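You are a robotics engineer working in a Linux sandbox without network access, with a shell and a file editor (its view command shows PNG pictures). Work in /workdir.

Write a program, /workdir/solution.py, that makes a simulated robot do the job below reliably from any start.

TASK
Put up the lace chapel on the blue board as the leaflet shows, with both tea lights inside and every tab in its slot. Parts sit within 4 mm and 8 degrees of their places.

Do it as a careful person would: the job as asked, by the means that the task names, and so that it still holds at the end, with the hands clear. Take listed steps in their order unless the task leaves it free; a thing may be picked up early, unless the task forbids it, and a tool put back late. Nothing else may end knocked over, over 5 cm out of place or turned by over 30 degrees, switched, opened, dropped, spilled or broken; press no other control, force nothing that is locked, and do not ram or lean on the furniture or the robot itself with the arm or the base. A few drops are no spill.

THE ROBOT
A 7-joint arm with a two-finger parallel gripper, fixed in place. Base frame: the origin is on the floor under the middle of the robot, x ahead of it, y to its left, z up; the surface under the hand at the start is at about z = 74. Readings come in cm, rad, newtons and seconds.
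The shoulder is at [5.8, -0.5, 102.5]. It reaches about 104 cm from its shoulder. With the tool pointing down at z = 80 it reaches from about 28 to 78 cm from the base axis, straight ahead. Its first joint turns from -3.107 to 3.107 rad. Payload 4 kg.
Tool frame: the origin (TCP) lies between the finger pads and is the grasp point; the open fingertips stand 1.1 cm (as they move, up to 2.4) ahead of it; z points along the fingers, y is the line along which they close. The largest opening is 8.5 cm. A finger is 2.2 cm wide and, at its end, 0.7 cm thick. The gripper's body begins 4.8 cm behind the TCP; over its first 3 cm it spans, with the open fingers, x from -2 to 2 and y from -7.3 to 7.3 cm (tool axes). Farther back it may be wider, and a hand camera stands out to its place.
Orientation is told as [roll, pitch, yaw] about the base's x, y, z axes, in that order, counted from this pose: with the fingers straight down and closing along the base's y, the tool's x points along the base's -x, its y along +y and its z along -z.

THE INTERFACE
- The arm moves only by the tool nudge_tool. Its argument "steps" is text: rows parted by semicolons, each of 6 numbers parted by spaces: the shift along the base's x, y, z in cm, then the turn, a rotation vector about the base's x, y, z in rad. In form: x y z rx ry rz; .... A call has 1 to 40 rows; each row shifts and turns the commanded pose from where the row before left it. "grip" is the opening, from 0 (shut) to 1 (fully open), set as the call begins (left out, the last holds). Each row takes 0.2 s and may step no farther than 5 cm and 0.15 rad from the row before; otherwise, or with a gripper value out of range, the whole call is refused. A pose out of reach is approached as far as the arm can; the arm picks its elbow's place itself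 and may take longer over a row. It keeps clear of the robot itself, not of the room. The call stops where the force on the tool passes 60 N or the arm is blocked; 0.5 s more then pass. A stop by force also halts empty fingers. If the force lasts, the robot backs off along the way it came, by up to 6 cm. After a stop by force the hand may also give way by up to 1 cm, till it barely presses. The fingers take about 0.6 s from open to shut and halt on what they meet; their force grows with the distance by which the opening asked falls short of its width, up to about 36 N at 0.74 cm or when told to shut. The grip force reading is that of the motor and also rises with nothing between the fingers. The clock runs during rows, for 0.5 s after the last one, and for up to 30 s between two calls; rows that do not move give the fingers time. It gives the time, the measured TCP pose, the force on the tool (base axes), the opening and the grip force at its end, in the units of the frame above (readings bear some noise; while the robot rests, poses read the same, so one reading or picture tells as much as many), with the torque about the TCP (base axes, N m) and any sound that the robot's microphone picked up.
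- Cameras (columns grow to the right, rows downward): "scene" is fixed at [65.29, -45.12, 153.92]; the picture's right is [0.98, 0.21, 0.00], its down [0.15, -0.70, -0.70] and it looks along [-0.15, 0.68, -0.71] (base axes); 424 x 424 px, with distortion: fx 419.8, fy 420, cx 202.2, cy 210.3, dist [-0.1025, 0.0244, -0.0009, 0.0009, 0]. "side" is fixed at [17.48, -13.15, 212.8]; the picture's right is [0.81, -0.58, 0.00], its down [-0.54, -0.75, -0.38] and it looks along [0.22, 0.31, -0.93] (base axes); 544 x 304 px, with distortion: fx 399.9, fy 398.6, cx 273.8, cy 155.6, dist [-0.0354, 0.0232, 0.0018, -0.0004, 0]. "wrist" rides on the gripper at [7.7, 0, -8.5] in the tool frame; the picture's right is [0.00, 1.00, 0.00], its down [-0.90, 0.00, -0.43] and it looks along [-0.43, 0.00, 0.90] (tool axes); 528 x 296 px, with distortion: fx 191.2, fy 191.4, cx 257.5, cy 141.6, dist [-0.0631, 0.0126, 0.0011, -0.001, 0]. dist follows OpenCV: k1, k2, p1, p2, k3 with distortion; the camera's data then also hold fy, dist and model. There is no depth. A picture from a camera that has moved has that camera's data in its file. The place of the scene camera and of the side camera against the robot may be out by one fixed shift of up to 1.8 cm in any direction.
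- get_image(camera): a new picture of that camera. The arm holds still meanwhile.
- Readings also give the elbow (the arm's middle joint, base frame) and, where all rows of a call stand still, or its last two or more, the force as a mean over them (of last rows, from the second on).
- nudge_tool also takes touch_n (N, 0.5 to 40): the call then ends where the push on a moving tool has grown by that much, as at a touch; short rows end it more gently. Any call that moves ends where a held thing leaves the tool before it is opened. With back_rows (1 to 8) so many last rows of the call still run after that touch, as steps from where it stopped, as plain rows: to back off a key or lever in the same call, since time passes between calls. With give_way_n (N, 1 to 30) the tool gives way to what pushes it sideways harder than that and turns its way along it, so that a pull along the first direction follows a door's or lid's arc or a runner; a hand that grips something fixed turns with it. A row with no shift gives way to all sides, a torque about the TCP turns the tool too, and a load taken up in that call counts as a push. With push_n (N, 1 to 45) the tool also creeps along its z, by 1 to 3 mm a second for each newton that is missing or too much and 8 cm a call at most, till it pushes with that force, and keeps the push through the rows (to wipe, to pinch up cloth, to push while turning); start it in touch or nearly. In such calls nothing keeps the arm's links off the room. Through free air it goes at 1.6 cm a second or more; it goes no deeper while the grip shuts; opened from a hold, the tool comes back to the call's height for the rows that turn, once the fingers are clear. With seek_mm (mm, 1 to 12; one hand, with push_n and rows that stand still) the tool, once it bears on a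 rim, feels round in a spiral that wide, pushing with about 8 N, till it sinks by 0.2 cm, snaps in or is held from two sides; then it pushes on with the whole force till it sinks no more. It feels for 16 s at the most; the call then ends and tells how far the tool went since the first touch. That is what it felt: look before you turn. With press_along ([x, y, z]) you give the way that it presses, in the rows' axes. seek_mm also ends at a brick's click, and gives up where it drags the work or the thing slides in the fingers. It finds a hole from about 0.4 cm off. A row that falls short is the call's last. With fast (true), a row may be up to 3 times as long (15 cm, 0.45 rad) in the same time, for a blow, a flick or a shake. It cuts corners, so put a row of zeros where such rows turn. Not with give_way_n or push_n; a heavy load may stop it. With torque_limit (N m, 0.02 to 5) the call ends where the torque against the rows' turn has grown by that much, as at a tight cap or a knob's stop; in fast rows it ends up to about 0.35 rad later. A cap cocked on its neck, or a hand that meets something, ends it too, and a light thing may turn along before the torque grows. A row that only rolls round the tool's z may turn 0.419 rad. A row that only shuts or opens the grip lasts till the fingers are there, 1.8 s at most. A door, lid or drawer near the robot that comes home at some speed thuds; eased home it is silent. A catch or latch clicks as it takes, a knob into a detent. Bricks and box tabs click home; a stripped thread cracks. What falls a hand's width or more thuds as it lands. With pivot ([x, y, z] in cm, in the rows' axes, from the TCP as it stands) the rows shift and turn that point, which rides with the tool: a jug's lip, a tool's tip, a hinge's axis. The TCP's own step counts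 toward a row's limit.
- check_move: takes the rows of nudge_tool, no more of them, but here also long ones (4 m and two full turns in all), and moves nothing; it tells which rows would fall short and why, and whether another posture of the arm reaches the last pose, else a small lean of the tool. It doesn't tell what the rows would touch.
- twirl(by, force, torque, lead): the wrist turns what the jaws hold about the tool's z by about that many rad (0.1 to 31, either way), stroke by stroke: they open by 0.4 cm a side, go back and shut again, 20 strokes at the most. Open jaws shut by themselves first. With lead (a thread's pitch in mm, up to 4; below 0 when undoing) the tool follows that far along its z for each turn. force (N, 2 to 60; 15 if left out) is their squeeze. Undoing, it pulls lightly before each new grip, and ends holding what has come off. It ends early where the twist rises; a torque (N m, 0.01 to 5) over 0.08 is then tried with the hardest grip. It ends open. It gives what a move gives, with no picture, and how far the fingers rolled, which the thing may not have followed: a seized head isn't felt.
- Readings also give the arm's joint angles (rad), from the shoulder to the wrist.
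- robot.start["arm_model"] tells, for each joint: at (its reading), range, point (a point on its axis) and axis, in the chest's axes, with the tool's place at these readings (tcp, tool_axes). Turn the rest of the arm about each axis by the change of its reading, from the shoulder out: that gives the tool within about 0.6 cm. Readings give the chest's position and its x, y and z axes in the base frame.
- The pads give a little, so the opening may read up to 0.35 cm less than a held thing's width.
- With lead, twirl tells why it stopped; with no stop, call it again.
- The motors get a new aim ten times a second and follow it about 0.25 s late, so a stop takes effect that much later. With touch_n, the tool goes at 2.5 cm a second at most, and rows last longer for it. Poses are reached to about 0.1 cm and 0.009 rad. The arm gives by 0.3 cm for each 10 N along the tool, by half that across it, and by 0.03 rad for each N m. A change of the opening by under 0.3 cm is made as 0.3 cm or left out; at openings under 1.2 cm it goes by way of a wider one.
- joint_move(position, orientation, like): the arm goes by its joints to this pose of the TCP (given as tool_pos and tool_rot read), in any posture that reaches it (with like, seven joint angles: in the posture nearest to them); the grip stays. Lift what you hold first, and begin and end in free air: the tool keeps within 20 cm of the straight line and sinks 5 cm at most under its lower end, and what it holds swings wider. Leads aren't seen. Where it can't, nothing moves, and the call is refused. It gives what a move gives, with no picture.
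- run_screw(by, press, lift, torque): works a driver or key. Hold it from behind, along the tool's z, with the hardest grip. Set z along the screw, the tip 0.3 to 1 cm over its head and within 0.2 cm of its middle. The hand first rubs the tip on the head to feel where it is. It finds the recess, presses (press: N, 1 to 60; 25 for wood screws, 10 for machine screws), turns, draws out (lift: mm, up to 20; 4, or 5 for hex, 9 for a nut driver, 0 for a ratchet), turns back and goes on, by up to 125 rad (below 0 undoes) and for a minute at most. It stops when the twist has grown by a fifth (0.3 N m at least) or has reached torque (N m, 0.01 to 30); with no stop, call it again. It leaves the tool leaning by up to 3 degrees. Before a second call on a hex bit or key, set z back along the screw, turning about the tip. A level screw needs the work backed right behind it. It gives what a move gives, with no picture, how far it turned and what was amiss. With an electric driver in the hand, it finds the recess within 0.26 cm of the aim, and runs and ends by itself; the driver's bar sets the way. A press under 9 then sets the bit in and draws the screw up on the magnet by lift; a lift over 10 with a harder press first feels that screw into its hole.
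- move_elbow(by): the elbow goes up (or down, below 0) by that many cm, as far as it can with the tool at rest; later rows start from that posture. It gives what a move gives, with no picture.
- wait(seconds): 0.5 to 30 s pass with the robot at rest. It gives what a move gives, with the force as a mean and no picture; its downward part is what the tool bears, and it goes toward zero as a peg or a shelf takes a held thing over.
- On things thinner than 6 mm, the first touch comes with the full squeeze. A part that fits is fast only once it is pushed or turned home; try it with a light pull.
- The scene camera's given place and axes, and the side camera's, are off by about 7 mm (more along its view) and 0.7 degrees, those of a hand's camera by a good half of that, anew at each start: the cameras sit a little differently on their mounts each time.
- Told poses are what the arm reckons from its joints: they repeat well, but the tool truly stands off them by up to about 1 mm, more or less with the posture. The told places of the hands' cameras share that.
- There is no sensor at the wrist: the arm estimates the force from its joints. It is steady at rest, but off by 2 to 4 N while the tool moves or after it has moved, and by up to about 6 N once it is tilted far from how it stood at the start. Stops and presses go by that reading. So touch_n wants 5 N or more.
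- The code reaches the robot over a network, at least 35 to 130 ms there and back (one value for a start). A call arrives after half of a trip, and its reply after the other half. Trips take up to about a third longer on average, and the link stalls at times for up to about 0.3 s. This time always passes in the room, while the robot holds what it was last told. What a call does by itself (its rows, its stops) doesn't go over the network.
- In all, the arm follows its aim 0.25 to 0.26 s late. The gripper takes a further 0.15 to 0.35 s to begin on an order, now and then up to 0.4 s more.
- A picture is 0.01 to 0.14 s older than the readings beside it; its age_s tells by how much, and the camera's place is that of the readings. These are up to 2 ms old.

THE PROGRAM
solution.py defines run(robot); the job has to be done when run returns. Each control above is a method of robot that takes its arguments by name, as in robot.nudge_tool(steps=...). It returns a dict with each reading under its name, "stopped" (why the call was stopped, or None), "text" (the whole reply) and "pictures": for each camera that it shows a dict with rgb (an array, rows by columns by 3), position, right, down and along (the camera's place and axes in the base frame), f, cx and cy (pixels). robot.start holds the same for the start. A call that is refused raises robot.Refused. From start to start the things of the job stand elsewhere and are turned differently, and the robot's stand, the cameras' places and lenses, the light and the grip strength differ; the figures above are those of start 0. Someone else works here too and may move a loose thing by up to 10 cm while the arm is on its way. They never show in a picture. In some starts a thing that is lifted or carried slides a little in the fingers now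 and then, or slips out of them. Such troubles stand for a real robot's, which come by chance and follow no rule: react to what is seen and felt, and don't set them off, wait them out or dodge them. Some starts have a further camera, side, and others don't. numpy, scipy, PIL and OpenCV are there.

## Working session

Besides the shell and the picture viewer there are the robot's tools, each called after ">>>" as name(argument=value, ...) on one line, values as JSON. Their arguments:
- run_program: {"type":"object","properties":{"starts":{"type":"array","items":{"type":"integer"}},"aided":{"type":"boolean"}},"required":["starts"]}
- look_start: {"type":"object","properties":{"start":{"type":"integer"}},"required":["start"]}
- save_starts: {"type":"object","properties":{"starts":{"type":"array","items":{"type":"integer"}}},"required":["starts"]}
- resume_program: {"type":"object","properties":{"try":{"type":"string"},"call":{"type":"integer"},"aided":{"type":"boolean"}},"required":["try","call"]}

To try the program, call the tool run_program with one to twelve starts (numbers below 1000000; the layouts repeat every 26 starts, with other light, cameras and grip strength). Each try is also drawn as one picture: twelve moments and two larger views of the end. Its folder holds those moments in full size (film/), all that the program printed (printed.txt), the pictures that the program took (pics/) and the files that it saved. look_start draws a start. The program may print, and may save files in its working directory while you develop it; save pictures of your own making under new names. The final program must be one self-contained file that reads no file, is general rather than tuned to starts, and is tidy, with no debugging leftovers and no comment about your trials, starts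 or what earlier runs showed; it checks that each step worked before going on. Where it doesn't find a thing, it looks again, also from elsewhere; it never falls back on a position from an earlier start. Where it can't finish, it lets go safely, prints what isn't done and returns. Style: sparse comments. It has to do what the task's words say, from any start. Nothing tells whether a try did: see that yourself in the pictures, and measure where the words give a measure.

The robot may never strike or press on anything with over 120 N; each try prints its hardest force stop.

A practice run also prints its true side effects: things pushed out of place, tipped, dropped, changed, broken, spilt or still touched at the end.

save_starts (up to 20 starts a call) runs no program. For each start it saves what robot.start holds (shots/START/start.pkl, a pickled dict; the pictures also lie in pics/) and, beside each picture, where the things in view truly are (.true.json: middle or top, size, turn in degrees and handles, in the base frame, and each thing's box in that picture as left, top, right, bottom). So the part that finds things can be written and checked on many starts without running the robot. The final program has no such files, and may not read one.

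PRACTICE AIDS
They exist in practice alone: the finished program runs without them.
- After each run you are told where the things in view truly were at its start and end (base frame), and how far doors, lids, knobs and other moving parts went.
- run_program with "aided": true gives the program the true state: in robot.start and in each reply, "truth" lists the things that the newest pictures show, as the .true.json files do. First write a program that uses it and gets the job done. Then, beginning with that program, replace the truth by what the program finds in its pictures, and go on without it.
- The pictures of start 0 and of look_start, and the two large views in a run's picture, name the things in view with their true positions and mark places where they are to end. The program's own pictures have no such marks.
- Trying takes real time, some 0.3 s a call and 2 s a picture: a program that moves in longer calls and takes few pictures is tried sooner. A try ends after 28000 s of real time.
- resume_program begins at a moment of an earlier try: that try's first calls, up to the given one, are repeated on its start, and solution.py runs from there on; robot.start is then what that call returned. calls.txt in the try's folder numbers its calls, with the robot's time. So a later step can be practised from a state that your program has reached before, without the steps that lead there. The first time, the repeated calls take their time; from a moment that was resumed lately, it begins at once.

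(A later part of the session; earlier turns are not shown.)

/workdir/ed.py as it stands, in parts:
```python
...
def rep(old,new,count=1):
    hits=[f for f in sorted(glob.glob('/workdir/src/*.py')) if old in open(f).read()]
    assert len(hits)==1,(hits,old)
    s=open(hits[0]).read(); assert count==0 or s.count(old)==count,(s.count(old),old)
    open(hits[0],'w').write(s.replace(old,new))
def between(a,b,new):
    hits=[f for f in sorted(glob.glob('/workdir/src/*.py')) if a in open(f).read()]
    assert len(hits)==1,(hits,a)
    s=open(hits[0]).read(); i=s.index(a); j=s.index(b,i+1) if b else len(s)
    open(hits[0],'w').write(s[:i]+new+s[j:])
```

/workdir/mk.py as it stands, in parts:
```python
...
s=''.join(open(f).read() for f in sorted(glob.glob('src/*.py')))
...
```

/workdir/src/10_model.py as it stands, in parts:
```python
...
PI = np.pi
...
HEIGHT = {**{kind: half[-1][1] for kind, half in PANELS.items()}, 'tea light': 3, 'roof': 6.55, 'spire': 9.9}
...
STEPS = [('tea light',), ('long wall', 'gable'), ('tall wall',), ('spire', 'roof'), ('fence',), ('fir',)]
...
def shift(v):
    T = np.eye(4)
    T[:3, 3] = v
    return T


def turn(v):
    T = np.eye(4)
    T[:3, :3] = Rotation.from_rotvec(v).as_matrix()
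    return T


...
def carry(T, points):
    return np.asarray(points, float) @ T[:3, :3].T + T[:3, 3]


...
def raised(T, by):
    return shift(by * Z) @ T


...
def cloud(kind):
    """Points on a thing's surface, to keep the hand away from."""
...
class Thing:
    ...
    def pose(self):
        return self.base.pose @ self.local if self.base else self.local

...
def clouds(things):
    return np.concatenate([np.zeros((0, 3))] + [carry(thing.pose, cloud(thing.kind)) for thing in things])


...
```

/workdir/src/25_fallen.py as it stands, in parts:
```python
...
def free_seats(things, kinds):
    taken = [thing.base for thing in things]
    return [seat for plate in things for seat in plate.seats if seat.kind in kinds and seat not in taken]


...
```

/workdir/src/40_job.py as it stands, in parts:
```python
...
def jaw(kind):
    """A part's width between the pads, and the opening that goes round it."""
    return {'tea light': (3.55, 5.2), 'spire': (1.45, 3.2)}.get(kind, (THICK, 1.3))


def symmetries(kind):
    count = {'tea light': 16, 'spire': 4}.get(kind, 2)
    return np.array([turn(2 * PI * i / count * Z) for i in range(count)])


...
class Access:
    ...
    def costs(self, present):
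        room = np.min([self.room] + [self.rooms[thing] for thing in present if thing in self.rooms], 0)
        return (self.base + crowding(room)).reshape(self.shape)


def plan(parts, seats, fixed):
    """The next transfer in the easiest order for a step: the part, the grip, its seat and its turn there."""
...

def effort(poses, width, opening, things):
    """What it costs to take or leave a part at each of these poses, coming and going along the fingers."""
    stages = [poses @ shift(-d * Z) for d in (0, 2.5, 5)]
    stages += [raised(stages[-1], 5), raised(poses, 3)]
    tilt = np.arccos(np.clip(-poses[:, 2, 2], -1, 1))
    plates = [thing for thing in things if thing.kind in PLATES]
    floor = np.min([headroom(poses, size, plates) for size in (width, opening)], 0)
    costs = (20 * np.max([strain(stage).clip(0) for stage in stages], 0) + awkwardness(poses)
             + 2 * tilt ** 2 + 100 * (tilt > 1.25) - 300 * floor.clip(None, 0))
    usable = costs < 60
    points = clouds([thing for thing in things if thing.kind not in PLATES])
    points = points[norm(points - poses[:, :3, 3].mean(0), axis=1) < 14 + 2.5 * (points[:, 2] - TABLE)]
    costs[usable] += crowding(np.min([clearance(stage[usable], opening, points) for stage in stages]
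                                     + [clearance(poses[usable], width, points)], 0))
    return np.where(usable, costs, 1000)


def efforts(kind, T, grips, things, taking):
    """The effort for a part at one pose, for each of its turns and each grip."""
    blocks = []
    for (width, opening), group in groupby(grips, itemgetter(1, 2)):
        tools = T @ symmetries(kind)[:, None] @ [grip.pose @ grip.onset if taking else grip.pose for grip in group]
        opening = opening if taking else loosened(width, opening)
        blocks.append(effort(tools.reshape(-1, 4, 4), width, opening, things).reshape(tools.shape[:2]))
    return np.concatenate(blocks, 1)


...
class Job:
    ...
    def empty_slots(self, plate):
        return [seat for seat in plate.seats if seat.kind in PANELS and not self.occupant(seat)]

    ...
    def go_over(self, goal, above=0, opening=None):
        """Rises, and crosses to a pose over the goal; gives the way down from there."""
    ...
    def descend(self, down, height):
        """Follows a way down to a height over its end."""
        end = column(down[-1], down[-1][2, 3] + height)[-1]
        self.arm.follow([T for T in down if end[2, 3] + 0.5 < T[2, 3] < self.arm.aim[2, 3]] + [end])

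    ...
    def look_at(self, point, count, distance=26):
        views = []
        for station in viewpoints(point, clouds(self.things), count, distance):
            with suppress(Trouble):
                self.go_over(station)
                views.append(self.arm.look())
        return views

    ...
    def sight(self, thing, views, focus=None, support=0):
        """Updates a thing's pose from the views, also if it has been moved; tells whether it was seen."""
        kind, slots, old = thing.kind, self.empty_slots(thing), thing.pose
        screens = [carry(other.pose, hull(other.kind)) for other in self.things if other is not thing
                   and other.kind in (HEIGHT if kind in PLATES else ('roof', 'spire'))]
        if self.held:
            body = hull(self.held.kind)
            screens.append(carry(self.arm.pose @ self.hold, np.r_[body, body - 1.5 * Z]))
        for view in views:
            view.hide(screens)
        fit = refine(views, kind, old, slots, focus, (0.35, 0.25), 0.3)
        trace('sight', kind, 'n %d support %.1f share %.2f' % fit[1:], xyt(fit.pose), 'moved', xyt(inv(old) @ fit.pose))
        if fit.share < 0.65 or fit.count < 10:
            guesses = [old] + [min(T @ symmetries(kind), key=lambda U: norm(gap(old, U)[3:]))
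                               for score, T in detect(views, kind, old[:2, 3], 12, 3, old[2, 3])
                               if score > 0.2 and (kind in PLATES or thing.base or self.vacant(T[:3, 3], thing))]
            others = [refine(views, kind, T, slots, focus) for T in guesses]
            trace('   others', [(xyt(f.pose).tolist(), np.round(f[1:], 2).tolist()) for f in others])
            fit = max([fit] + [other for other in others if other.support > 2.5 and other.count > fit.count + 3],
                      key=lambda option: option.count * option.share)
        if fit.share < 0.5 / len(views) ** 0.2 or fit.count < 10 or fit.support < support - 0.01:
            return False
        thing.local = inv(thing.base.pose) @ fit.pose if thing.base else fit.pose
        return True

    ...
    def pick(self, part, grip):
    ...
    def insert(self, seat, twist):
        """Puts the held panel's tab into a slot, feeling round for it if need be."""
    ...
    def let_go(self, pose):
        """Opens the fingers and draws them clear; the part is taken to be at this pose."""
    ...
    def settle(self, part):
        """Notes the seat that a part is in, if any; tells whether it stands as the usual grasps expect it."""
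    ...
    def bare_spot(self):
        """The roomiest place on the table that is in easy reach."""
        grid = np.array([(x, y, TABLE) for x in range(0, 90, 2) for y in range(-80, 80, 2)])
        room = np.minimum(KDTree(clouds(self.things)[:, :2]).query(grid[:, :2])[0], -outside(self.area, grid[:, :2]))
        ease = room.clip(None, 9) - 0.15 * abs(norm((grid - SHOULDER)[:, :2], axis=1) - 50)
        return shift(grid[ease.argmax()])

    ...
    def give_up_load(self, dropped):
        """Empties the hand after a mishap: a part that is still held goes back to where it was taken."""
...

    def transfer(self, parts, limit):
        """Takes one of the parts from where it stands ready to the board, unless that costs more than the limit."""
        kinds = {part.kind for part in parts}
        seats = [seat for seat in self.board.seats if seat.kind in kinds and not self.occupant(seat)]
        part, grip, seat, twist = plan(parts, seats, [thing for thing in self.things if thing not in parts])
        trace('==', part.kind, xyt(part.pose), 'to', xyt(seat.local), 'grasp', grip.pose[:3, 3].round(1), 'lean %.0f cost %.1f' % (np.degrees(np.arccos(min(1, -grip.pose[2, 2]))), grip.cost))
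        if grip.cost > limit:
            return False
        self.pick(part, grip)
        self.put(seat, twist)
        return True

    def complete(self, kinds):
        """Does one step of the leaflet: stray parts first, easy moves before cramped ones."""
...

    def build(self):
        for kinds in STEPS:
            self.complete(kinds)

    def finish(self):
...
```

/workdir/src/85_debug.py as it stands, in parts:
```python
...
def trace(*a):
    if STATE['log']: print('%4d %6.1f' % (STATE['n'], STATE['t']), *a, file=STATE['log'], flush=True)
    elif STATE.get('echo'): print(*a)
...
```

```bash
cd /workdir; cat src/25_fallen.py; cat src/85_debug.py src/90_wrap.py; cat mk.py fin.py x/slip.py ed.py
```

```text
# ---------------------------------------------------------------- finding a part in any attitude

def free_seats(things, kinds):
    taken = [thing.base for thing in things]
    return [seat for plate in things for seat in plate.seats if seat.kind in kinds and seat not in taken]


def open_slots(things):
    return [seat.bodies[0] for seat in free_seats(things, PANELS)]


def evidence(view, kind, things):
    """1 where a pixel looks like a part of this kind that is not among the things, -1 where it is bare, else 0."""
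    def cover(*kinds):
        return grown(view.draw([body for thing in things if thing.kind in kinds for body in
                                ([carry(thing.pose, hull('spire'))] if thing.kind == 'spire' else thing.bodies)]))

    layers, covered = view.layers, cover('leaflet', *HEIGHT)
    light = cv2.GaussianBlur(layers['light'], (0, 0), 0.7)
    warm = cv2.GaussianBlur(layers['r'] - layers['b'], (0, 0), 0.7) / (3 * light + 0.1)
    sure = ~view.fingers
    slots = grown(view.draw([slot[4:] for slot in open_slots(things)]))
    rings = view.draw([carry(seat.pose, circle(2.9, 0.2)) for plate in things for seat in plate.seats
                       if seat.kind == 'tea light'])
    if kind == 'fence':
        blue = view.decks & cover('board') & (1 - covered)
        shown = np.select([cover('narrow rack', 'wide rack') > 0, blue > 0], [layers['gold'], ramp(warm, -0.02, 0.03)],
                          layers['yellow'] * grown(layers['gold'], 15))
        explained = cover(kind, 'leaflet', 'tea light', 'roof', 'spire') | rings
    elif kind in ('fir', 'roof', 'spire'):
        shown = layers['green' if kind == 'fir' else 'red']
        explained = cover('leaflet', *([kind] if kind == 'fir' else ['roof', 'spire']))
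    else:
        if kind == 'tea light':
            tint, sign = ramp(warm, 0.17, 0.14), ramp(warm, 0.025, 0.05)
        else:
            rough = cv2.GaussianBlur(abs(light - cv2.medianBlur(light, 5)), (0, 0), 1.3) / np.sqrt(light + 0.1)
            tint = ramp(warm, 0.14, 0.1) * ramp(light, 0.45, 0.65)
            sign = 1 - grown(ramp(rough / (np.median(rough[sure]) + 1e-4), 3, 1.8))
        decks = 1 - grown(1 - view.decks)
        shown = tint * ramp(warm, -0.09, -0.05) * np.maximum.reduce([sign, ramp(light, 1.4, 1.7), decks]) * (1 - slots)
        sure, explained = sure & (cover(*PLATES) == decks), covered
    shown = cv2.morphologyEx((shown * (1 - explained)).astype(np.float32), cv2.MORPH_CLOSE,
                             np.ones([9 if kind == 'fence' else 5] * 2))
    return cv2.GaussianBlur(sure * (shown * (1 - explained) - (1 - shown) * (1 - (covered | slots))), (0, 0), 0.6)


def mark_evidence(views, kind, things):
    for view in views:
        view.decks = view.draw([thing.bodies[0][4:] for thing in things if thing.kind in PLATES])
        view.hide([body for thing in things if thing.kind in ('roof', 'spire', 'leaflet') for body in thing.bodies])
        view.layers[kind] = evidence(view, kind, things)


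def rim_marks(view, T, kind, reach):
    """Finds the outermost change of colour across each point of a silhouette where the evidence for the part ends."""
    points, tangents, across = silhouette(view, T, kind)
    spots, along, across = carry(T, points), tangents @ T[:3, :3].T, across @ T[:3, :3].T
    offsets = np.arange(-reach - 0.28, reach + 0.29, 0.04)
    *colours, found = [np.nan_to_num(profiles(view, view.layers[layer], spots, along, across, offsets, 0.25))
                       for layer in ('r', 'g', 'b', kind)]
    change = norm(ndimage.gaussian_filter1d(colours, 1.2, order=1, mode='nearest'), axis=0)
    peaks = (change * (change == ndimage.maximum_filter1d(change, 5)))[:, 7:-7]
    peaks *= (np.maximum(found[:, :-14], found[:, 4:-10]) > 0.1) & (found[:, 14:] < -0.3)
    peaks = peaks > 0.004 + 0.5 * peaks.max(1, keepdims=True)
    seen = spots + across * offsets[-8 - peaks[:, ::-1].argmax(1), None]
    visible = (abs(found[:, len(offsets) // 2 + 7]) > 0.3) & ~view.sunk(spots)
    return Marks(view, points, tangents, seen, visible, peaks.any(1))


def overlap(views, kind, T):
    """How well a part's silhouettes coincide with the evidence near them, from 0 to 1."""
    common, either = 0, 300
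    for view in views:
        bodies = Thing(kind, T).bodies
        for body in bodies:
            body[view.sunk(body), 2] = TABLE + DECK
        inside, found = view.draw(bodies), view.layers[kind]
        common += found[inside > 0].clip(0).sum()
        either += found[grown(inside, 25) > 0].clip(0).sum() - found[inside > 0].clip(None, 0).sum()
    return common / either


class Volume:
    """The views' evidence for a part, less that of earlier views, gathered on a grid of cells round a point."""

    def __init__(self, views, earlier, kind, things, centre, span):
        self.cell = max(0.25, span / 100)
        self.origin, self.middle = np.r_[centre[:2] - span, TABLE - 1], middle(kind)
        self.points = 0.94 * (cloud(kind) - self.middle)
        shape = (np.array([2 * span, 2 * span, 24]) / self.cell).astype(int)
        grid = np.moveaxis(np.indices(shape, np.float32), 0, -1)
        grid *= self.cell
        grid += self.origin

        def mean(group, points):
            return sum(np.nan_to_num(v.read(v.layers[kind], points)) * ~v.sunk(points) / len(group) for v in group)

        self.values = piecemeal(lambda slab: mean(views, slab) - np.maximum(mean(earlier, slab), 0), grid, 3)
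        self.values[(grid[..., 2] < TABLE - 0.2) | (norm(grid[:, :, :1, :2], axis=-1) < 22)] = -2
        lonely = KDTree(clouds(things)[:, :2]).query(grid[:, :, :1, :2])[0]
        self.values[(lonely > 12) & (grid[..., 2] > TABLE + 11) | (lonely > 35)] = -2

        def fill(body, margin, value):
            box = tuple(map(slice, self.index(body.min(0) - 1), self.index(body.max(0) + 1)))
            self.values[box][outside(body, grid[box]) < margin] = value

        for thing in things:
            for body in thing.bodies:
                fill(body, *((-0.2, -2) if thing.kind in PLATES else (0.02, -0.3)))
        for slot in open_slots(things):
            fill(slot, 0.25, 0.1)

    def index(self, points):
        return np.clip(np.rint((points - self.origin) / self.cell).astype(int), 0, np.array(self.values.shape) - 1)

    def score(self, turns, middles, stride=1):
        index = self.index(self.points[::stride] @ np.swapaxes(turns, -1, -2) + middles[..., None, :])
        return self.values[index[..., 0], index[..., 1], index[..., 2]].mean(-1)

    def guesses(self, level=None):
        """Poses that suit the evidence, from random ones that are improved step by step; flat ones if at a level."""
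        random = np.random.default_rng(0)
        odds = np.maximum(ndimage.uniform_filter(np.maximum(self.values, 0) ** 3, 9), 1e-12).ravel()
        cells = np.unravel_index(random.choice(len(odds), 40000, p=odds / odds.sum()), self.values.shape)
        middles, turns = self.origin + self.cell * np.transpose(cells), Rotation.random(40000, random).as_matrix()
        stride, free = len(self.points) // 50 + 1, np.isin(ANY, LEVEL if level else ANY)
        if level:
            middles[:, 2] = level + THICK / 2
            turns = Rotation.from_rotvec(random.uniform(-PI, PI, (40000, 1)) * Z).as_matrix() @ turn(PI / 2 * X)[:3, :3]
        for keep, rounds, size in ((3000, 30, 0.7), (600, 100, 0.4), (150, 200, 0.2)):
            scores = piecemeal(lambda i: self.score(turns[i], middles[i], stride), np.arange(len(turns)), 3000)
            best = np.argsort(-scores)[:keep]
            turns, middles, stride = turns[best], middles[best], stride if keep > 150 else 1
            scores = self.score(turns, middles, stride)
            for _ in range(rounds):
                step = size * free * random.normal(size=(keep, 6)) * random.random((keep, 6)) ** 2
                tried = Rotation.from_rotvec(step[:, 3:] * 0.6).as_matrix() @ turns, middles + 2 * step[:, :3]
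                new = self.score(*tried, stride)
                up = new > scores
                turns[up], middles[up], scores[up] = tried[0][up], tried[1][up], new[up]
        return [shift(spot) @ turn(Rotation.from_matrix(R).as_rotvec()) @ shift(-self.middle)
                for spot, R in zip(middles, turns)]


def apart(kind, A, B):
    """How far a part's corners lie apart in two poses, whichever way round it is."""
    return min(norm(carry(A, hull(kind)) - carry(T, hull(kind)), axis=1).max() for T in B @ symmetries(kind))


def oddness(kind, T, things):
    """Above 0 for a pose in which a part would float or be sunk into a plate."""
    points = carry(T, cloud(kind))
    sunk = np.zeros(len(points), bool)
    for plate in [thing for thing in things if thing.kind in PLATES]:
        sunk |= (abs(carry(inv(plate.pose), points)) < np.r_[PLATES[plate.kind], DECK] - 0.4).all(1)
        for seat in [seat for seat in plate.seats if seat.kind in PANELS]:
            sunk &= (abs(carry(inv(seat.pose), points))[:, :2] > [PANELS[seat.kind][0][0] + 0.35, 0.5]).any(1)
    support = min(points[:, 2].min() - TABLE, KDTree(clouds(things)).query(points)[0].min())
    return min(1.5, 0.05 * sunk.sum()) + 0.5 * (support > 1.5)


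def find_fallen(views, earlier, kind, things, centre, span=18, hints=()):
    """A score, over 1 for a clear sighting, and the likeliest pose of a part that is not among the things.
    What already showed in the earlier views is something else."""
    mark_evidence(views, kind, things)
    volume = Volume(views, earlier, kind, things, centre, span)
    pivot = shift(np.concatenate(pieces(kind)).max(0) * Z / 2)
    seats = [seat.pose for seat in free_seats(things, [kind])]

    def fitted(T):
        T, count, _, share = refine(views, kind, T, reaches=(0.8, 0.5, 0.3, 0.2, 0.15), prior=0.3, free=ANY)
        score = share * min(1, count / 80) + overlap(views, kind, T)
        if kind == 'tea light':
            score *= 0.8 + 0.4 * np.mean([np.nan_to_num(view.read('yellow', carry(T, [2.4 * Z]))) for view in views])
        score += 0.25 * any(apart(kind, T, seat) < 0.5 for seat in seats)
        score -= oddness(kind, T, things) + overlap(earlier, kind, T)
        trace('   fit %.2f' % score, count, round(share, 2), T[:3, 3].round(1), T[:3, 2].round(2), 'old %.2f' % overlap(earlier, kind, T))
        return score, T

    def best(poses, count):
        guesses = []
        for T in sorted(poses, key=lambda T: oddness(kind, T, things) - overlap(views, kind, T)):
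            if len(guesses) < count and all(apart(kind, T, other) > 0.8 for other in guesses):
                guesses.append(T)
        first = max(map(fitted, guesses), key=itemgetter(0))
        turned = [first[1] @ pivot @ turn(quarters * PI / 2 * Y) @ inv(pivot) for quarters in range(4)]
        return max([first, *map(fitted, turned)], key=itemgetter(0))

    found = [best([*volume.guesses(), *hints, *[raised(T, 0.9) for T in seats]], 6)]
    found += [fitted(T) for T in seats if overlap(views, kind, T) > 0.2]
    if kind in PANELS:
        found.append(best(volume.guesses(TABLE) + volume.guesses(TABLE + DECK), 3))
    return max(found, key=itemgetter(0))


def grounded(kind, T, things):
    """A measured pose, set right where the part nearly stands in a slot or lies on the table and the decks."""
    if kind in PANELS and abs(T[2, 1]) < 0.7:
        for seat in free_seats(things, [kind]):
            twist, error = seat_error(seat, T)
            if (abs(error) < [1.5, 0.3, 1, 0.12, 0.4, 0.1]).all():
                return seat.pose @ moved(twist, error * [1, 0, 1, 0, 1, 0])
        return T
    if kind == 'tea light' and abs(T[2, 2]) < 0.98:
        T = T @ turn(np.arctan2(T[2, 1], T[2, 0]) * Z)
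    points = np.r_[dotted(outline(kind), 0.1)[0], cloud(kind)] if kind in PANELS else cloud(kind)
    points, pivot = carry(T, points) - (kind in PANELS) * THICK / 2 * Z, carry(T, middle(kind))
    decks = [outside(thing.bodies[0][4:, :2], points[:, :2]) < 0 for thing in things if thing.kind in PLATES]
    room = np.minimum(points[:, 2] - TABLE - DECK * np.any(decks, 0), 0.35)
    lever = np.c_[np.ones(len(points)), np.cross(points - pivot, Z)[:, :2] * (kind in PANELS)]
    fit = linprog(X, np.r_[-lever, lever], np.r_[room, np.full(len(room), 0.35)], bounds=(-1, 1))
    if not fit.success or room.min() == 0.35:
        return T
    return shift(pivot + fit.x[0] * Z) @ turn(np.r_[fit.x[1:], 0] * (kind in PANELS)) @ shift(-pivot) @ T


def seat_error(seat, T):
    """The turn in which a part at this pose sits in a seat, and how far it is off, in the seat's axes."""
    local = inv(seat.pose) @ T
    twist = min(symmetries(seat.kind), key=lambda U: norm(gap(U, local)[3:]))
    return twist, gap(twist, local) * [1, 1, 1, 1, 1, seat.kind != 'tea light']


def xyt(T): return np.r_[T[:2, 3], np.degrees(np.arctan2(T[1, 0], T[0, 0]))].round(2)
STATE = dict(n=0, t=0, log=None)
np.set_printoptions(suppress=True, linewidth=200)
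def trace(*a):
    if STATE['log']: print('%4d %6.1f' % (STATE['n'], STATE['t']), *a, file=STATE['log'], flush=True)
    elif STATE.get('echo'): print(*a)
def snap(arm, tag):
    arm.robot.get_image(camera='scene' if tag == 'scene' else 'wrist'); trace('snap', tag)
def hook(job): pass
def keep(job, part, views, centre, hints):
    import pickle, os
    if not STATE['log']: return
    save(job)
    STATE['saved'][STATE['n']]['case'] = dict(part=job.things.index(part), centre=centre, hints=hints, views=[v.lens['n'] for v in views])
    STATE.setdefault('cases', {})[STATE['n']] = STATE['saved'][STATE['n']]
    pickle.dump(STATE['cases'], open('cases.pkl', 'wb'))
    for v in views:
        name = 'view%d.pkl' % v.lens['n']
        if not os.path.exists(name) and len(STATE['cases']) < 25:
            pickle.dump({**v.lens, 'rgb': cv2.imencode('.webp', np.asarray(v.lens['rgb'], np.uint8), [cv2.IMWRITE_WEBP_QUALITY, 101])[1]}, open(name, 'wb'))
def save(job):
    import pickle
    if not STATE['log']: return
    th = job.things
    rec = [(t.kind, t.local.tolist(), t.base and (th.index(t.root), t.root.seats.index(t.base))) for t in th]
    STATE.setdefault('saved', {})[STATE['n']] = dict(things=rec, mount=job.arm.mount.tolist(), aim=job.arm.aim.tolist(), area=job.area.tolist(), astray=[t.astray for t in th])
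    pickle.dump(STATE['saved'], open('states.pkl', 'wb'))
def restore(job, d):
    job.things = th = [Thing(k, np.array(l)) for k, l, b in d['things']]
    for t, (k, l, b) in zip(th, d['things']):
        if b: t.base = th[b[0]].seats[b[1]]
        if k == 'board': job.board = t
    job.mark_area()
    for t, a in zip(th, d.get('astray', [])): t.astray = a
    job.arm.mount, job.arm.aim = np.array(d['mount']), np.array(d['aim'])
class Spy:
    def __init__(s, r): s.r = r; s.start = r.start; s.Refused = r.Refused; s.calls = []
    def __getattr__(s, name):
        def f(**k):
            out = getattr(s.r, name)(**k); STATE['n'] += 1; STATE['t'] = out.get('time_s', STATE['t'])
            STATE['opening'] = out.get('grip_width', STATE.get('opening'))
            for p in (out.get('pictures') or {}).values(): p['n'], p['opening'] = STATE['n'], STATE['opening']
            s.calls.append((STATE['n'], name, k, {a: b for a, b in out.items() if a != 'pictures'}))
            odd = {a: b for a, b in out.items() if 'sound' in a or 'reach' in a or (a == 'stopped' and b)}
            if odd: trace('!!', odd)
            return out
        return f
_run = run
def run(robot):
    import pickle
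    STATE['log'] = open('log.txt', 'w'); spy = Spy(robot)
    try: _run(spy)
    finally: pickle.dump(spy.calls, open('calls.pkl', 'wb'))
import sys,glob,pickle
s=''.join(open(f).read() for f in sorted(glob.glob('src/*.py')))
a=[x for x in sys.argv[1:] if not x.endswith('.py')]
if a:
    st=pickle.load(open(f'runs/{a[0]}/states.pkl','rb')); n=int(a[1])
    s+=f"\nSTATE['n']={n}\nJob.survey=lambda job: restore(job,{st[n]!r})\n"
for x in sys.argv[1:]:
    if x.endswith('.py'): s+=open(x).read()
compile(s,'s','exec'); open('solution.py','w').write(s)
import glob,re,ast,sys
s=''.join(open(f).read() for f in sorted(glob.glob('src/[1-4]*.py')))
out=[l for l in s.split('\n') if not re.match(r'\s*(if .*: )?(trace|snap|save|hook|keep)\(',l)]
s='\n'.join(out).rstrip()+'\n'
tree=ast.parse(s)
names=[n.id for n in ast.walk(tree) if isinstance(n,ast.Name) and isinstance(n.ctx,ast.Load)]+[n.attr for n in ast.walk(tree) if isinstance(n,ast.Attribute)]
for n in ast.walk(tree):
    if isinstance(n,(ast.FunctionDef,ast.ClassDef)) and n.name not in names and n.name not in('run','__init__'): print('unused def',n.name)
    if isinstance(n,ast.alias) and (n.asname or n.name) not in names: print('unused import',n.name)
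    if isinstance(n,ast.FunctionDef):
        used={m.id for m in ast.walk(n) if isinstance(m,ast.Name) and isinstance(m.ctx,ast.Load)}
        for m in ast.walk(n):
            k=m.id if isinstance(m,ast.Name) and isinstance(m.ctx,ast.Store) else m.arg if isinstance(m,ast.arg) else None
            if k and k not in used and k not in('_','self'): print('unused',k,'in',n.name)
for i,l in enumerate(s.split('\n')):
    if len(l)>120: print('long',i+1,len(l),l.strip()[:60])
    if re.search(r'\b(xyt|trace|snap|hook|STATE)\b',l): print('debug',i+1,l)
open(sys.argv[1] if len(sys.argv)>1 else 'solution.py','w').write(s); print(len(out),'lines')

_H=dict(done=set(),rng=None,rows=None,count=3,kinds=None)
def hook(job):
    part=job.held
    if _H['rng'] is None:
        _H['rng']=rng=np.random.default_rng(int(abs(job.board.pose[0,3])*1e6)); _H['job']=job
        pool=[t for t in job.things+[part] if t.kind in (_H['kinds'] or set(HEIGHT)-{'tea light'})]
        _H['targets']=[pool[i] for i in rng.permutation(len(pool))[:_H['count']]]
    if part in _H['targets']:
        _H['targets'].remove(part)
        _H['rows']=int(_H['rng'].choice([1,3,4,5,6,7,8,10,11,12,14,16,18,21,24,31,40,55]))
_get=Spy.__getattr__
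def _nudge(s,**k):
    f=_get(s,'nudge_tool'); job=_H.get('job')
    if _H['rows'] is None: return f(**k)
    rows=k['steps'].split(';')
    if not job.held or 'touch_n' in k: _H['rows']=min(_H['rows'],len(rows)//2)
    if len(rows)<=_H['rows']:
        _H['rows']-=len(rows); return f(**k)
    n,_H['rows']=_H['rows'],None
    if not job.held: return f(**k)
    if n: f(**{**k,'steps':';'.join(rows[:n])})
    out=f(steps=';'.join(rows[n:n+3]),grip=min(1,(job.grip.width+1.2)/8.5))
    out=f(steps='0 0 0 0 0 0;0 0 0 0 0 0',grip=0)
    trace('FORCED',job.held.kind,out['tool_pos'],out['grip_width'])
    if out['grip_width']<0.1: out['stopped']='the held thing left the tool'
    else: out['stopped']='left the tool in part'
    return out
Spy.nudge_tool=_nudge
def _build(job):
    for kinds in STEPS:
        try: job.complete(kinds)
        except Trouble as t:
            trace('GAVE UP',t); print('GAVE UP',t)
            job.things=[p for p in job.things if not p.astray]
Job.build=_build
import glob
def rep(old,new,count=1):
    hits=[f for f in sorted(glob.glob('/workdir/src/*.py')) if old in open(f).read()]
    assert len(hits)==1,(hits,old)
    s=open(hits[0]).read(); assert count==0 or s.count(old)==count,(s.count(old),old)
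    open(hits[0],'w').write(s.replace(old,new))
def between(a,b,new):
    hits=[f for f in sorted(glob.glob('/workdir/src/*.py')) if a in open(f).read()]
    assert len(hits)==1,(hits,a)
    s=open(hits[0]).read(); i=s.index(a); j=s.index(b,i+1) if b else len(s)
    open(hits[0],'w').write(s[:i]+new+s[j:])
```

```bash
cd /workdir; cp -r src src_bak5; cat > /tmp/e.py <<'EOF'
import sys; sys.path.insert(0,'/workdir')
from ed import *
rep('''def effort(poses, width, opening, things):''','''def effort(poses, width, opening, things, most_tilt=1.25):''')
rep('100 * (tilt > 1.25)','100 * (tilt > most_tilt)')
rep('''        blocks.append(effort(tools.reshape(-1, 4, 4), width, opening, things).reshape(tools.shape[:2]))
''','''        costs = effort(tools.reshape(-1, 4, 4), width, opening, things, 1.5 if kind == 'roof' else 1.25)
        blocks.append(costs.reshape(tools.shape[:2]))
''')
between('''    def transfer(self, parts, limit):''','''        part, grip, seat, twist = plan(''','''    def transfer(self, parts, limit):
        """Takes one of the parts from where it stands ready to the board, unless that costs more than the limit
        or would hem in a stray part."""
        litter = clouds([thing for thing in self.things if thing.astray])
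        seats = [seat for seat in free_seats(self.things, {part.kind for part in parts})
                 if seat.base is self.board and (norm((litter - seat.pose[:3, 3])[:, :2], axis=1) > 7).all()]
        if not seats:
            return False
''')
rep('''    def build(self):
        for kinds in STEPS:
            self.complete(kinds)
''','''    def review(self):
        """Looks whether the roof and the spire, which only rest on the walls, are still in their places."""
        views = self.look_at(carry(self.board.pose, 7 * Z), 4, 30)
        self.sight(self.board, views)
        for part in [thing for thing in self.things if thing.kind in ('roof', 'spire')]:
            seen = self.sight(part, views)
            part.base, part.local = None, part.pose
            part.astray = not (seen and self.settle(part))

    def build(self):
        for kinds in STEPS:
            self.complete(kinds)
        self.review()
        self.complete(HEIGHT)
''')
rep('''        kind, slots, old = thing.kind, self.empty_slots(thing), thing.pose
''','''        if not views:
            return False
        kind, slots, old = thing.kind, self.empty_slots(thing), thing.pose
''')
EOF
python3 /tmp/e.py; cat x/drag.py; ls x; cat sy.py
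```

```text
def _build(job):
    rng=np.random.default_rng(int(abs(job.board.pose[0,3])*1e6))
    for kind,spot in (('fir',(12,0)),('fence',(-8,-3)),('tall wall',None)):
        try:
            parts=[t for t in job.things if t.kind==kind]; seats=[s for s in job.board.seats if s.kind==kind]
            part,grip,seat,tw=plan(parts,seats,[t for t in job.things if t not in parts]); job.pick(part,grip)
            p=carry(job.board.pose,[*spot,DECK+2]) if spot else job.bare_spot()[:3,3]+2*Z
            T=job.arm.aim@turn(0.3*X); T=shift(p-(T@job.hold)[:3,3])@T
            job.descend(job.go_over(T,5),0); job.let_go(T@job.hold)
            job.search_for(part); others=[t for t in job.things if t is not part]
            for i in range(3):
                old=part.pose; c=carry(old,middle(kind)); a=rng.uniform(0,2*PI); way=np.array([np.cos(a),np.sin(a),0]); spin=rng.choice([0,.7,-.7]); L=rng.choice([2,4])
                if not lies_flat(part): break
                moves=[shift(c+s*L*way)@turn(s*spin*Z)@shift(-c) for s in np.linspace(0,1,4)]
                st=np.array(touches(part,way,[]))[[0,1,3][i]::5]; stroke=np.array([m@st for m in moves]); k=np.max([effort(q,0,0,others) for q in stroke],0)
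                if k.min()>30: continue
                job.slide(part,list(stroke[:,k.argmin()])); b0=job.board.pose; job.search_for(part)
                trace('DRAG',kind,'z %.1f slope %.0f'%(c[2]-74,np.degrees(np.arccos(min(1,abs(old[2,1]))))),'lean',[0,.3,.6][i],'want',(L*way)[:2].round(1),spin,'got',(carry(part.pose,middle(kind))-c).round(1),gap(old,part.pose)[3:].round(2),'board',xyt(inv(b0)@job.board.pose))
        except Trouble as t: trace('DRAG trouble',t)
Job.build=_build
drag.py
drops.py
lay.py
layout.py
pinch.py
rescue.py
slip.py
survey.py
tea.py
from cs import *
rng=np.random.default_rng(1)
for run in ['024_start125','024_start128','024_start130']:
    st=pickle.load(open(f'runs/{run}/states.pkl','rb'))
    n=[int(l[:4]) for l in open(f'runs/{run}/log.txt') if l[12:20] in('== spire','== roof ')][0]
    for kind,tilt in (('spire',110),('roof',113)):
      for yaw in rng.uniform(0,6.28,2):
        j=Job.__new__(Job); j.arm=Arm.__new__(Arm); j.held=None; restore(j,st[n]); part=[t for t in j.things if t.kind==kind][0]; others=[t for t in j.things if t is not part]
        T=shift(part.pose[:3,3])@turn(yaw*Z)@turn(np.radians(tilt)*X)@shift(-middle(kind)); part.local=raised(T,TABLE-carry(T,cloud(kind))[:,2].min())
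        print(kind,'%.1f'%yaw,end=' '); R=j.rests(kind,others); STATE['echo']=1; plan_rescue(part,R,others,[]); STATE['echo']=0
```

```bash
cd /workdir; grep -n "most_tilt\|def review\|litter" src/40_job.py; python3 fin.py; sed -i "s/('roof',113)/('roof',127)/" sy.py; timeout 500 python3 sy.py
```

```text
161:def effort(poses, width, opening, things, most_tilt=1.25):
169:             + 2 * tilt ** 2 + 100 * (tilt > most_tilt) - 300 * floor.clip(None, 0))
784:        litter = clouds([thing for thing in self.things if thing.astray])
786:                 if seat.base is self.board and (norm((litter - seat.pose[:3, 3])[:, :2], axis=1) > 7).all()]
820:    def review(self):
unused score in search
unused score in search
unused room in go_over
unused score in inspect
unused arm in rescue
long 49 121 'wide rack': [(kind, 3.8 * (i - 3), 0, 1) for i, kind in enu
long 348 121 return np.max([span - 72.3, 25.5 - span, 20 * (abs(q[4]) - 1
long 370 124 """Poses between two others, evenly spaced in the joints; `w
long 447 123 (y * gain + p1 * (rr + 2 * y * y) + 2 * p2 * x * y) * lens.g
long 1171 121 place = Thing('deck', turn(side * PI / 2 * Z) @ shift([out -
long 1310 124 clear = (clearance(options, 3.55, points) > 1) & ((options @
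long 1345 121 path = low_way([start] + swing(start, goal, self.arm.angles[
long 1543 121 if not -0.15 - 0.25 * (part.kind not in (*PANELS, 'roof')) <
long 1648 121 if not thing.base and thing.kind in (*PLATES, 'roof', 'spire
long 1784 121 print('Not in place: ' + ', '.join(f'{n} x {kind}' for kind,
1795 lines
spire 3.2 RESCUE cost 14.2 = pick 6.0 (own 5.6) put 3.2 then 5.0 w (1.45, 3.2) at [1.5 0.  8.5] dir [-0.99  0.   -0.12] to table table
spire 6.0 RESCUE cost 17.6 = pick 9.5 (own 5.6) put 3.2 then 5.0 w (1.45, 3.2) at [1.6 0.  8. ] dir [-0.99  0.   -0.12] to table table
roof 0.9 RESCUE cost 19.3 = pick 6.7 (own 6.0) put 4.6 then 8.0 w (0.25, 1.3) at [-1.2  4.8  0.2] dir [ 0.48 -0.62  0.62] to table table
roof 6.0 RESCUE cost 64.8 = pick 6.8 (own 6.0) put 50.1 then 8.0 w (0.25, 1.3) at [1.2 4.8 0.2] dir [-0.48 -0.62  0.62] to table table
spire 2.0 RESCUE cost 14.2 = pick 6.0 (own 5.6) put 3.1 then 5.0 w (1.45, 3.2) at [1.5 0.  8.5] dir [-0.99  0.   -0.12] to table table
spire 2.7 RESCUE cost 14.2 = pick 6.1 (own 5.6) put 3.2 then 5.0 w (1.45, 3.2) at [1.5 0.  8.5] dir [-0.99  0.   -0.12] to table table
roof 5.2 RESCUE cost 31.8 = pick 6.3 (own 6.0) put 17.5 then 8.0 w (0.25, 1.3) at [ 0.  5. -0.] dir [ 0.   -0.71  0.71] to table table
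roof 2.6 RESCUE cost 19.3 = pick 6.8 (own 6.0) put 4.5 then 8.0 w (0.25, 1.3) at [1.2 4.8 0.2] dir [-0.48 -0.62  0.62] to table table
spire 3.5 RESCUE cost 14.3 = pick 6.0 (own 5.6) put 3.3 then 5.0 w (1.45, 3.2) at [1.5 0.  8.5] dir [-0.99  0.   -0.12] to table table
spire 0.2 RESCUE cost 17.8 = pick 9.5 (own 5.6) put 3.3 then 5.0 w (1.45, 3.2) at [1.6 0.  8. ] dir [-0.99  0.   -0.12] to table table
roof 4.7 RESCUE cost 19.5 = pick 6.9 (own 6.0) put 4.5 then 8.0 w (0.25, 1.3) at [1.2 4.8 0.2] dir [-0.48 -0.62  0.62] to table table
roof 3.4 RESCUE cost 66.4 = pick 6.7 (own 6.0) put 51.7 then 8.0 w (0.25, 1.3) at [1.2 4.8 0.2] dir [-0.48 -0.62  0.62] to table table
```

```bash
cd /workdir; cat > x/side.py <<'EOF'
def _build(job):
    for kind in ('spire','roof'):
        try:
            parts=[t for t in job.things if t.kind==kind]; seats=[s for s in job.board.seats if s.kind==kind]
            part,grip,seat,tw=plan(parts,seats,[t for t in job.things if t not in parts]); job.pick(part,grip)
            R=turn(1.3*X); R=raised(R,1.0-carry(R,cloud(kind))[:,2].min()); spot=job.bare_spot()
            Ts=np.array([spot@turn(a*Z)@shift(3*Y)@R@S@inv(job.hold) for a in np.arange(16)*PI/8 for S in symmetries(kind)])
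            k=effort(Ts,*jaw(kind),job.things,1.5); T=Ts[k.argmin()]; trace('LAY',kind,k.min())
            if k.min()>50: job.give_up_load(False); part.astray=False; continue
            job.descend(job.go_over(T,5),0); job.grip=job.grip._replace(run=5); job.let_go(T@job.hold)
            job.arm.robot.get_image(camera='scene')
            job.complete(()); trace('DONE',kind,part.pose.round(2).tolist())
        except Trouble as t:
            trace('GAVE UP',t); part.astray=False
Job.build=_build
EOF
python3 mk.py x/side.py
```

```text
(no output)
```

>>> run_program(starts=[125,128,130,303,347,300], aided=true)

```text
start 125: the program ran to its end; ended at 6156 s after 3390 calls; force stops 0; side effects: none; picture: runs/031_start125/film.png
truly, at the start (base frame, cm): blue slotted board middle [55.2, 20.6, 75.1], turned -120.0 degrees; lace fence middle [27.0, 32.7, 76.8], turned -53.0 degrees; lace fence middle [30.1, 35.0, 76.8], turned -53.0 degrees; lace fence middle [33.1, 37.3, 76.8], turned -53.0 degrees; lace fence middle [36.1, 39.6, 76.8], turned -53.0 degrees; tall lace wall middle [39.3, 42.0, 81.1], turned -53.0 degrees; tall lace wall middle [42.3, 44.3, 81.1], turned -53.0 degrees; tall lace wall middle [45.3, 46.6, 81.1], turned -53.0 degrees; tall lace wall middle [48.3, 48.9, 81.1], turned -53.0 degrees; lace fir middle [61.0, -10.0, 79.2], turned -35.0 degrees; lace fir middle [63.2, -6.9, 79.2], turned -35.0 degrees; lace fir middle [65.3, -3.7, 79.2], turned -35.0 degrees; long lace wall middle [67.5, -0.6, 77.9], turned -35.0 degrees; long lace wall middle [69.7, 2.5, 77.9], turned -35.0 degrees; lace gable middle [71.8, 5.6, 79.9], turned -35.0 degrees; lace gable middle [74.0, 8.8, 79.9], turned -35.0 degrees
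truly, at the end (base frame, cm): blue slotted board middle [55.1, 20.6, 75.1], turned -120.0 degrees; lace fence middle [27.0, 32.7, 76.8], turned -53.0 degrees; lace fence middle [30.1, 35.0, 76.8], turned -53.0 degrees; lace fence middle [33.1, 37.3, 76.8], turned -53.0 degrees; lace fence middle [36.1, 39.6, 76.8], turned -53.0 degrees; tall lace wall middle [39.3, 42.0, 81.1], turned -53.0 degrees; tall lace wall middle [42.3, 44.3, 81.1], turned -53.0 degrees; tall lace wall middle [45.3, 46.6, 81.1], turned -53.0 degrees; tall lace wall middle [48.3, 48.9, 81.1], turned -53.0 degrees; lace fir middle [61.0, -10.0, 79.2], turned -35.0 degrees; lace fir middle [63.2, -6.9, 79.2], turned -35.0 degrees; lace fir middle [65.3, -3.7, 79.2], turned -35.0 degrees; long lace wall middle [67.5, -0.6, 77.9], turned -35.0 degrees; long lace wall middle [69.7, 2.5, 77.9], turned -35.0 degrees; lace gable middle [71.8, 5.6, 79.9], turned -35.0 degrees; lace gable middle [74.0, 8.8, 79.9], turned -35.0 degrees
Not in place: 2 x tea light, 2 x long wall, 2 x gable, 4 x tall wall, 1 x spire, 1 x roof, 4 x fence, 3 x fir

start 128: the program ran to its end; ended at 2266 s after 1388 calls; force stops 0; side effects: none; picture: runs/031_start128/film.png
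truly, at the start (base frame, cm): blue slotted board middle [46.0, -10.3, 75.1], turned -6.0 degrees; lace fence middle [28.1, 10.5, 76.8], turned -95.0 degrees; lace fence middle [31.9, 10.2, 76.8], turned -95.0 degrees; lace fence middle [35.7, 9.9, 76.8], turned -95.0 degrees; lace fence middle [39.5, 9.6, 76.8], turned -95.0 degrees; tall lace wall middle [43.4, 9.3, 81.1], turned -95.0 degrees; tall lace wall middle [47.2, 9.0, 81.1], turned -95.0 degrees; tall lace wall middle [51.0, 8.7, 81.1], turned -95.0 degrees; tall lace wall middle [54.8, 8.4, 81.1], turned -95.0 degrees; lace fir middle [42.2, -36.1, 79.2], turned -98.0 degrees; lace fir middle [46.0, -36.6, 79.2], turned -98.0 degrees; lace fir middle [49.8, -37.2, 79.2], turned -98.0 degrees; long lace wall middle [53.5, -37.7, 77.9], turned -98.0 degrees; long lace wall middle [57.3, -38.2, 77.9], turned -98.0 degrees; lace gable middle [61.0, -38.8, 79.9], turned -98.0 degrees; lace gable middle [64.8, -39.3, 79.9], turned -98.0 degrees
truly, at the end (base frame, cm): blue slotted board middle [46.0, -10.3, 75.1], turned -6.0 degrees; lace fence middle [28.1, 10.5, 76.8], turned -95.0 degrees; lace fence middle [31.9, 10.2, 76.8], turned -95.0 degrees; lace fence middle [35.7, 9.9, 76.8], turned -95.0 degrees; lace fence middle [39.5, 9.6, 76.8], turned -95.0 degrees; tall lace wall middle [43.4, 9.3, 81.1], turned -95.0 degrees; tall lace wall middle [47.2, 9.0, 81.1], turned -95.0 degrees; tall lace wall middle [51.0, 8.6, 81.1], turned -95.0 degrees; tall lace wall middle [54.8, 8.4, 81.1], turned -95.0 degrees; lace fir middle [42.2, -36.1, 79.2], turned -98.0 degrees; lace fir middle [46.0, -36.6, 79.2], turned -98.0 degrees; lace fir middle [49.8, -37.2, 79.2], turned -98.0 degrees; long lace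 wall middle [53.5, -37.7, 77.9], turned -98.0 degrees; long lace wall middle [57.3, -38.2, 77.9], turned -98.0 degrees; lace gable middle [61.0, -38.8, 79.9], turned -98.0 degrees; lace gable middle [64.8, -39.3, 79.9], turned -98.0 degrees
Not in place: 2 x tea light, 2 x long wall, 2 x gable, 4 x tall wall, 1 x spire, 1 x roof, 4 x fence, 3 x fir

start 130: the program ran to its end; ended at 152 s after 83 calls; force stops 1, the hardest at 79 N; side effects: none; picture: runs/031_start130/film.png
truly, at the start (base frame, cm): blue slotted board middle [55.3, 22.1, 75.1], turned -136.0 degrees; lace fence middle [28.5, 31.1, 76.8], turned -41.0 degrees; lace fence middle [31.0, 34.0, 76.8], turned -41.0 degrees; lace fence middle [33.4, 36.9, 76.8], turned -41.0 degrees; lace fence middle [35.9, 39.7, 76.8], turned -41.0 degrees; tall lace wall middle [38.5, 42.7, 81.1], turned -41.0 degrees; tall lace wall middle [41.0, 45.5, 81.1], turned -41.0 degrees; tall lace wall middle [43.5, 48.4, 81.1], turned -41.0 degrees; tall lace wall middle [46.0, 51.3, 81.1], turned -41.0 degrees; lace fir middle [69.6, -2.6, 79.2], turned -20.0 degrees; lace fir middle [70.9, 1.0, 79.2], turned -20.0 degrees; lace fir middle [72.2, 4.5, 79.2], turned -20.0 degrees; long lace wall middle [73.5, 8.1, 77.9], turned -20.0 degrees; long lace wall middle [74.7, 11.7, 77.9], turned -20.0 degrees; lace gable middle [76.0, 15.3, 79.9], turned -20.0 degrees; lace gable middle [77.3, 18.9, 79.9], turned -20.0 degrees
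truly, at the end (base frame, cm): blue slotted board middle [55.3, 22.1, 75.1], turned -136.0 degrees; lace fence middle [28.5, 31.1, 76.8], turned -41.0 degrees; lace fence middle [31.0, 34.0, 76.8], turned -41.0 degrees; lace fence middle [33.4, 36.9, 76.8], turned -41.0 degrees; lace fence middle [35.9, 39.7, 76.8], turned -41.0 degrees; tall lace wall middle [38.5, 42.7, 81.1], turned -41.0 degrees; tall lace wall middle [41.0, 45.5, 81.1], turned -41.0 degrees; tall lace wall middle [43.5, 48.4, 81.1], turned -41.0 degrees; tall lace wall middle [46.0, 51.3, 81.1], turned -41.0 degrees; lace fir middle [69.6, -2.6, 79.2], turned -20.0 degrees; lace fir middle [70.9, 1.0, 79.2], turned -20.0 degrees; lace fir middle [72.2, 4.5, 79.2], turned -20.0 degrees; long lace wall middle [73.5, 8.1, 77.9], turned -20.0 degrees; long lace wall middle [74.7, 11.7, 77.9], turned -20.0 degrees; lace gable middle [76.0, 15.3, 79.9], turned -20.0 degrees; lace gable middle [77.3, 18.9, 79.9], turned -20.0 degrees
Not in place: 2 x tea light, 2 x long wall, 2 x gable, 4 x tall wall, 1 x spire, 1 x roof, 4 x fence, 3 x fir

start 303: the program ran to its end; ended at 3779 s after 1990 calls; force stops 0; side effects: none; picture: runs/031_start303/film.png
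truly, at the start (base frame, cm): blue slotted board middle [52.6, 32.6, 75.1], turned -45.0 degrees; lace fence middle [25.2, 36.6, 76.8], turned -42.0 degrees; lace fence middle [27.7, 39.4, 76.8], turned -42.0 degrees; lace fence middle [30.3, 42.3, 76.8], turned -42.0 degrees; lace fence middle [32.8, 45.1, 76.8], turned -42.0 degrees; tall lace wall middle [35.4, 48.0, 81.1], turned -42.0 degrees; tall lace wall middle [37.9, 50.9, 81.1], turned -42.0 degrees; tall lace wall middle [40.4, 53.7, 81.1], turned -42.0 degrees; tall lace wall middle [43.0, 56.6, 81.1], turned -42.0 degrees; lace fir middle [65.9, 1.7, 79.2], turned -37.0 degrees; lace fir middle [68.2, 4.7, 79.2], turned -37.0 degrees; lace fir middle [70.5, 7.8, 79.2], turned -37.0 degrees; long lace wall middle [72.8, 10.8, 77.9], turned -37.0 degrees; long lace wall middle [75.1, 13.8, 77.9], turned -37.0 degrees; lace gable middle [77.3, 16.9, 79.9], turned -37.0 degrees; lace gable middle [79.6, 19.9, 79.9], turned -37.0 degrees
truly, at the end (base frame, cm): blue slotted board middle [52.6, 32.6, 75.1], turned -45.0 degrees; lace fence middle [25.2, 36.6, 76.8], turned -42.0 degrees; lace fence middle [27.7, 39.4, 76.8], turned -42.0 degrees; lace fence middle [30.3, 42.3, 76.8], turned -42.0 degrees; lace fence middle [32.8, 45.1, 76.8], turned -42.0 degrees; tall lace wall middle [35.5, 48.0, 81.1], turned -42.0 degrees; tall lace wall middle [37.9, 50.9, 81.1], turned -42.0 degrees; tall lace wall middle [40.4, 53.7, 81.1], turned -42.0 degrees; tall lace wall middle [43.0, 56.6, 81.1], turned -42.0 degrees; lace fir middle [65.9, 1.7, 79.2], turned -37.0 degrees; lace fir middle [68.2, 4.7, 79.2], turned -37.0 degrees; lace fir middle [70.5, 7.8, 79.2], turned -37.0 degrees; long lace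 wall middle [72.8, 10.8, 77.9], turned -37.0 degrees; long lace wall middle [75.1, 13.8, 77.9], turned -37.0 degrees; lace gable middle [77.3, 16.9, 79.9], turned -37.0 degrees; lace gable middle [79.6, 19.9, 79.9], turned -37.0 degrees
Not in place: 2 x tea light, 2 x long wall, 2 x gable, 4 x tall wall, 1 x spire, 1 x roof, 4 x fence, 3 x fir

start 347: the program ran to its end; ended at 6153 s after 3496 calls; force stops 0; side effects: none; picture: runs/031_start347/film.png
truly, at the start (base frame, cm): blue slotted board middle [43.4, -23.8, 75.1], turned 176.0 degrees; lace fence middle [38.0, -6.7, 76.8], turned -83.0 degrees; lace fence middle [41.8, -6.2, 76.8], turned -83.0 degrees; lace fence middle [45.6, -5.8, 76.8], turned -83.0 degrees; lace fence middle [49.3, -5.3, 76.8], turned -83.0 degrees; tall lace wall middle [53.2, -4.9, 81.1], turned -83.0 degrees; tall lace wall middle [57.0, -4.4, 81.1], turned -83.0 degrees; tall lace wall middle [60.8, -4.0, 81.1], turned -83.0 degrees; tall lace wall middle [64.6, -3.5, 81.1], turned -83.0 degrees; lace fir middle [33.8, -51.5, 79.2], turned -102.0 degrees; lace fir middle [37.5, -52.2, 79.2], turned -102.0 degrees; lace fir middle [41.2, -53.0, 79.2], turned -102.0 degrees; long lace wall middle [45.0, -53.8, 77.9], turned -102.0 degrees; long lace wall middle [48.7, -54.6, 77.9], turned -102.0 degrees; lace gable middle [52.4, -55.3, 79.9], turned -102.0 degrees; lace gable middle [56.1, -56.1, 79.9], turned -102.0 degrees
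truly, at the end (base frame, cm): blue slotted board middle [43.4, -23.8, 75.1], turned 176.0 degrees; lace fence middle [38.0, -6.7, 76.8], turned -83.0 degrees; lace fence middle [41.8, -6.2, 76.8], turned -83.0 degrees; lace fence middle [45.6, -5.8, 76.8], turned -83.0 degrees; lace fence middle [49.3, -5.4, 76.8], turned -83.0 degrees; tall lace wall middle [53.2, -4.9, 81.1], turned -83.0 degrees; tall lace wall middle [57.0, -4.4, 81.1], turned -83.0 degrees; tall lace wall middle [60.7, -4.0, 81.1], turned -83.0 degrees; tall lace wall middle [64.6, -3.5, 81.1], turned -83.0 degrees; lace fir middle [33.8, -51.5, 79.2], turned -102.0 degrees; lace fir middle [37.5, -52.2, 79.2], turned -102.0 degrees; lace fir middle [41.2, -53.0, 79.2], turned -102.0 degrees; long lace wall middle [45.0, -53.8, 77.9], turned -102.0 degrees; long lace wall middle [48.7, -54.6, 77.9], turned -102.0 degrees; lace gable middle [52.4, -55.3, 79.9], turned -102.0 degrees; lace gable middle [56.1, -56.1, 79.9], turned -102.0 degrees
Not in place: 2 x tea light, 2 x long wall, 2 x gable, 4 x tall wall, 1 x spire, 1 x roof, 4 x fence, 3 x fir

start 300: the program ran to its end; ended at 317 s after 157 calls; force stops 0; side effects: none; picture: runs/031_start300/film.png
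truly, at the start (base frame, cm): blue slotted board middle [47.7, -35.3, 75.1], turned 5.0 degrees; lace fence middle [32.9, -6.8, 76.8], turned -116.0 degrees; lace fence middle [36.3, -8.5, 76.8], turned -116.0 degrees; lace fence middle [39.7, -10.1, 76.8], turned -116.0 degrees; lace fence middle [43.2, -11.7, 76.8], turned -116.0 degrees; tall lace wall middle [46.7, -13.4, 81.1], turned -116.0 degrees; tall lace wall middle [50.1, -15.1, 81.1], turned -116.0 degrees; tall lace wall middle [53.6, -16.7, 81.1], turned -116.0 degrees; tall lace wall middle [57.0, -18.4, 81.1], turned -116.0 degrees; lace fir middle [37.5, -53.8, 79.2], turned -96.0 degrees; lace fir middle [41.3, -54.2, 79.2], turned -96.0 degrees; lace fir middle [45.0, -54.6, 79.2], turned -96.0 degrees; long lace wall middle [48.8, -55.0, 77.9], turned -96.0 degrees; long lace wall middle [52.6, -55.4, 77.9], turned -96.0 degrees; lace gable middle [56.4, -55.8, 79.9], turned -96.0 degrees; lace gable middle [60.2, -56.2, 79.9], turned -96.0 degrees
truly, at the end (base frame, cm): blue slotted board middle [47.7, -35.3, 75.1], turned 5.0 degrees; lace fence middle [32.9, -6.8, 76.8], turned -116.0 degrees; lace fence middle [36.3, -8.5, 76.8], turned -116.0 degrees; lace fence middle [39.7, -10.1, 76.8], turned -116.0 degrees; lace fence middle [43.2, -11.7, 76.8], turned -116.0 degrees; tall lace wall middle [46.7, -13.4, 81.1], turned -116.0 degrees; tall lace wall middle [50.1, -15.1, 81.1], turned -116.0 degrees; tall lace wall middle [53.6, -16.7, 81.1], turned -116.0 degrees; tall lace wall middle [57.0, -18.4, 81.1], turned -116.0 degrees; lace fir middle [37.5, -53.8, 79.2], turned -96.0 degrees; lace fir middle [41.3, -54.2, 79.2], turned -96.0 degrees; lace fir middle [45.0, -54.6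, 79.2], turned -96.0 degrees; long lace wall middle [48.8, -55.0, 77.9], turned -96.0 degrees; long lace wall middle [52.6, -55.4, 77.9], turned -96.0 degrees; lace gable middle [56.4, -55.8, 79.9], turned -96.0 degrees; lace gable middle [60.2, -56.2, 79.9], turned -96.0 degrees
Not in place: 2 x tea light, 2 x long wall, 2 x gable, 4 x tall wall, 1 x spire, 1 x roof, 4 x fence, 3 x fir
```

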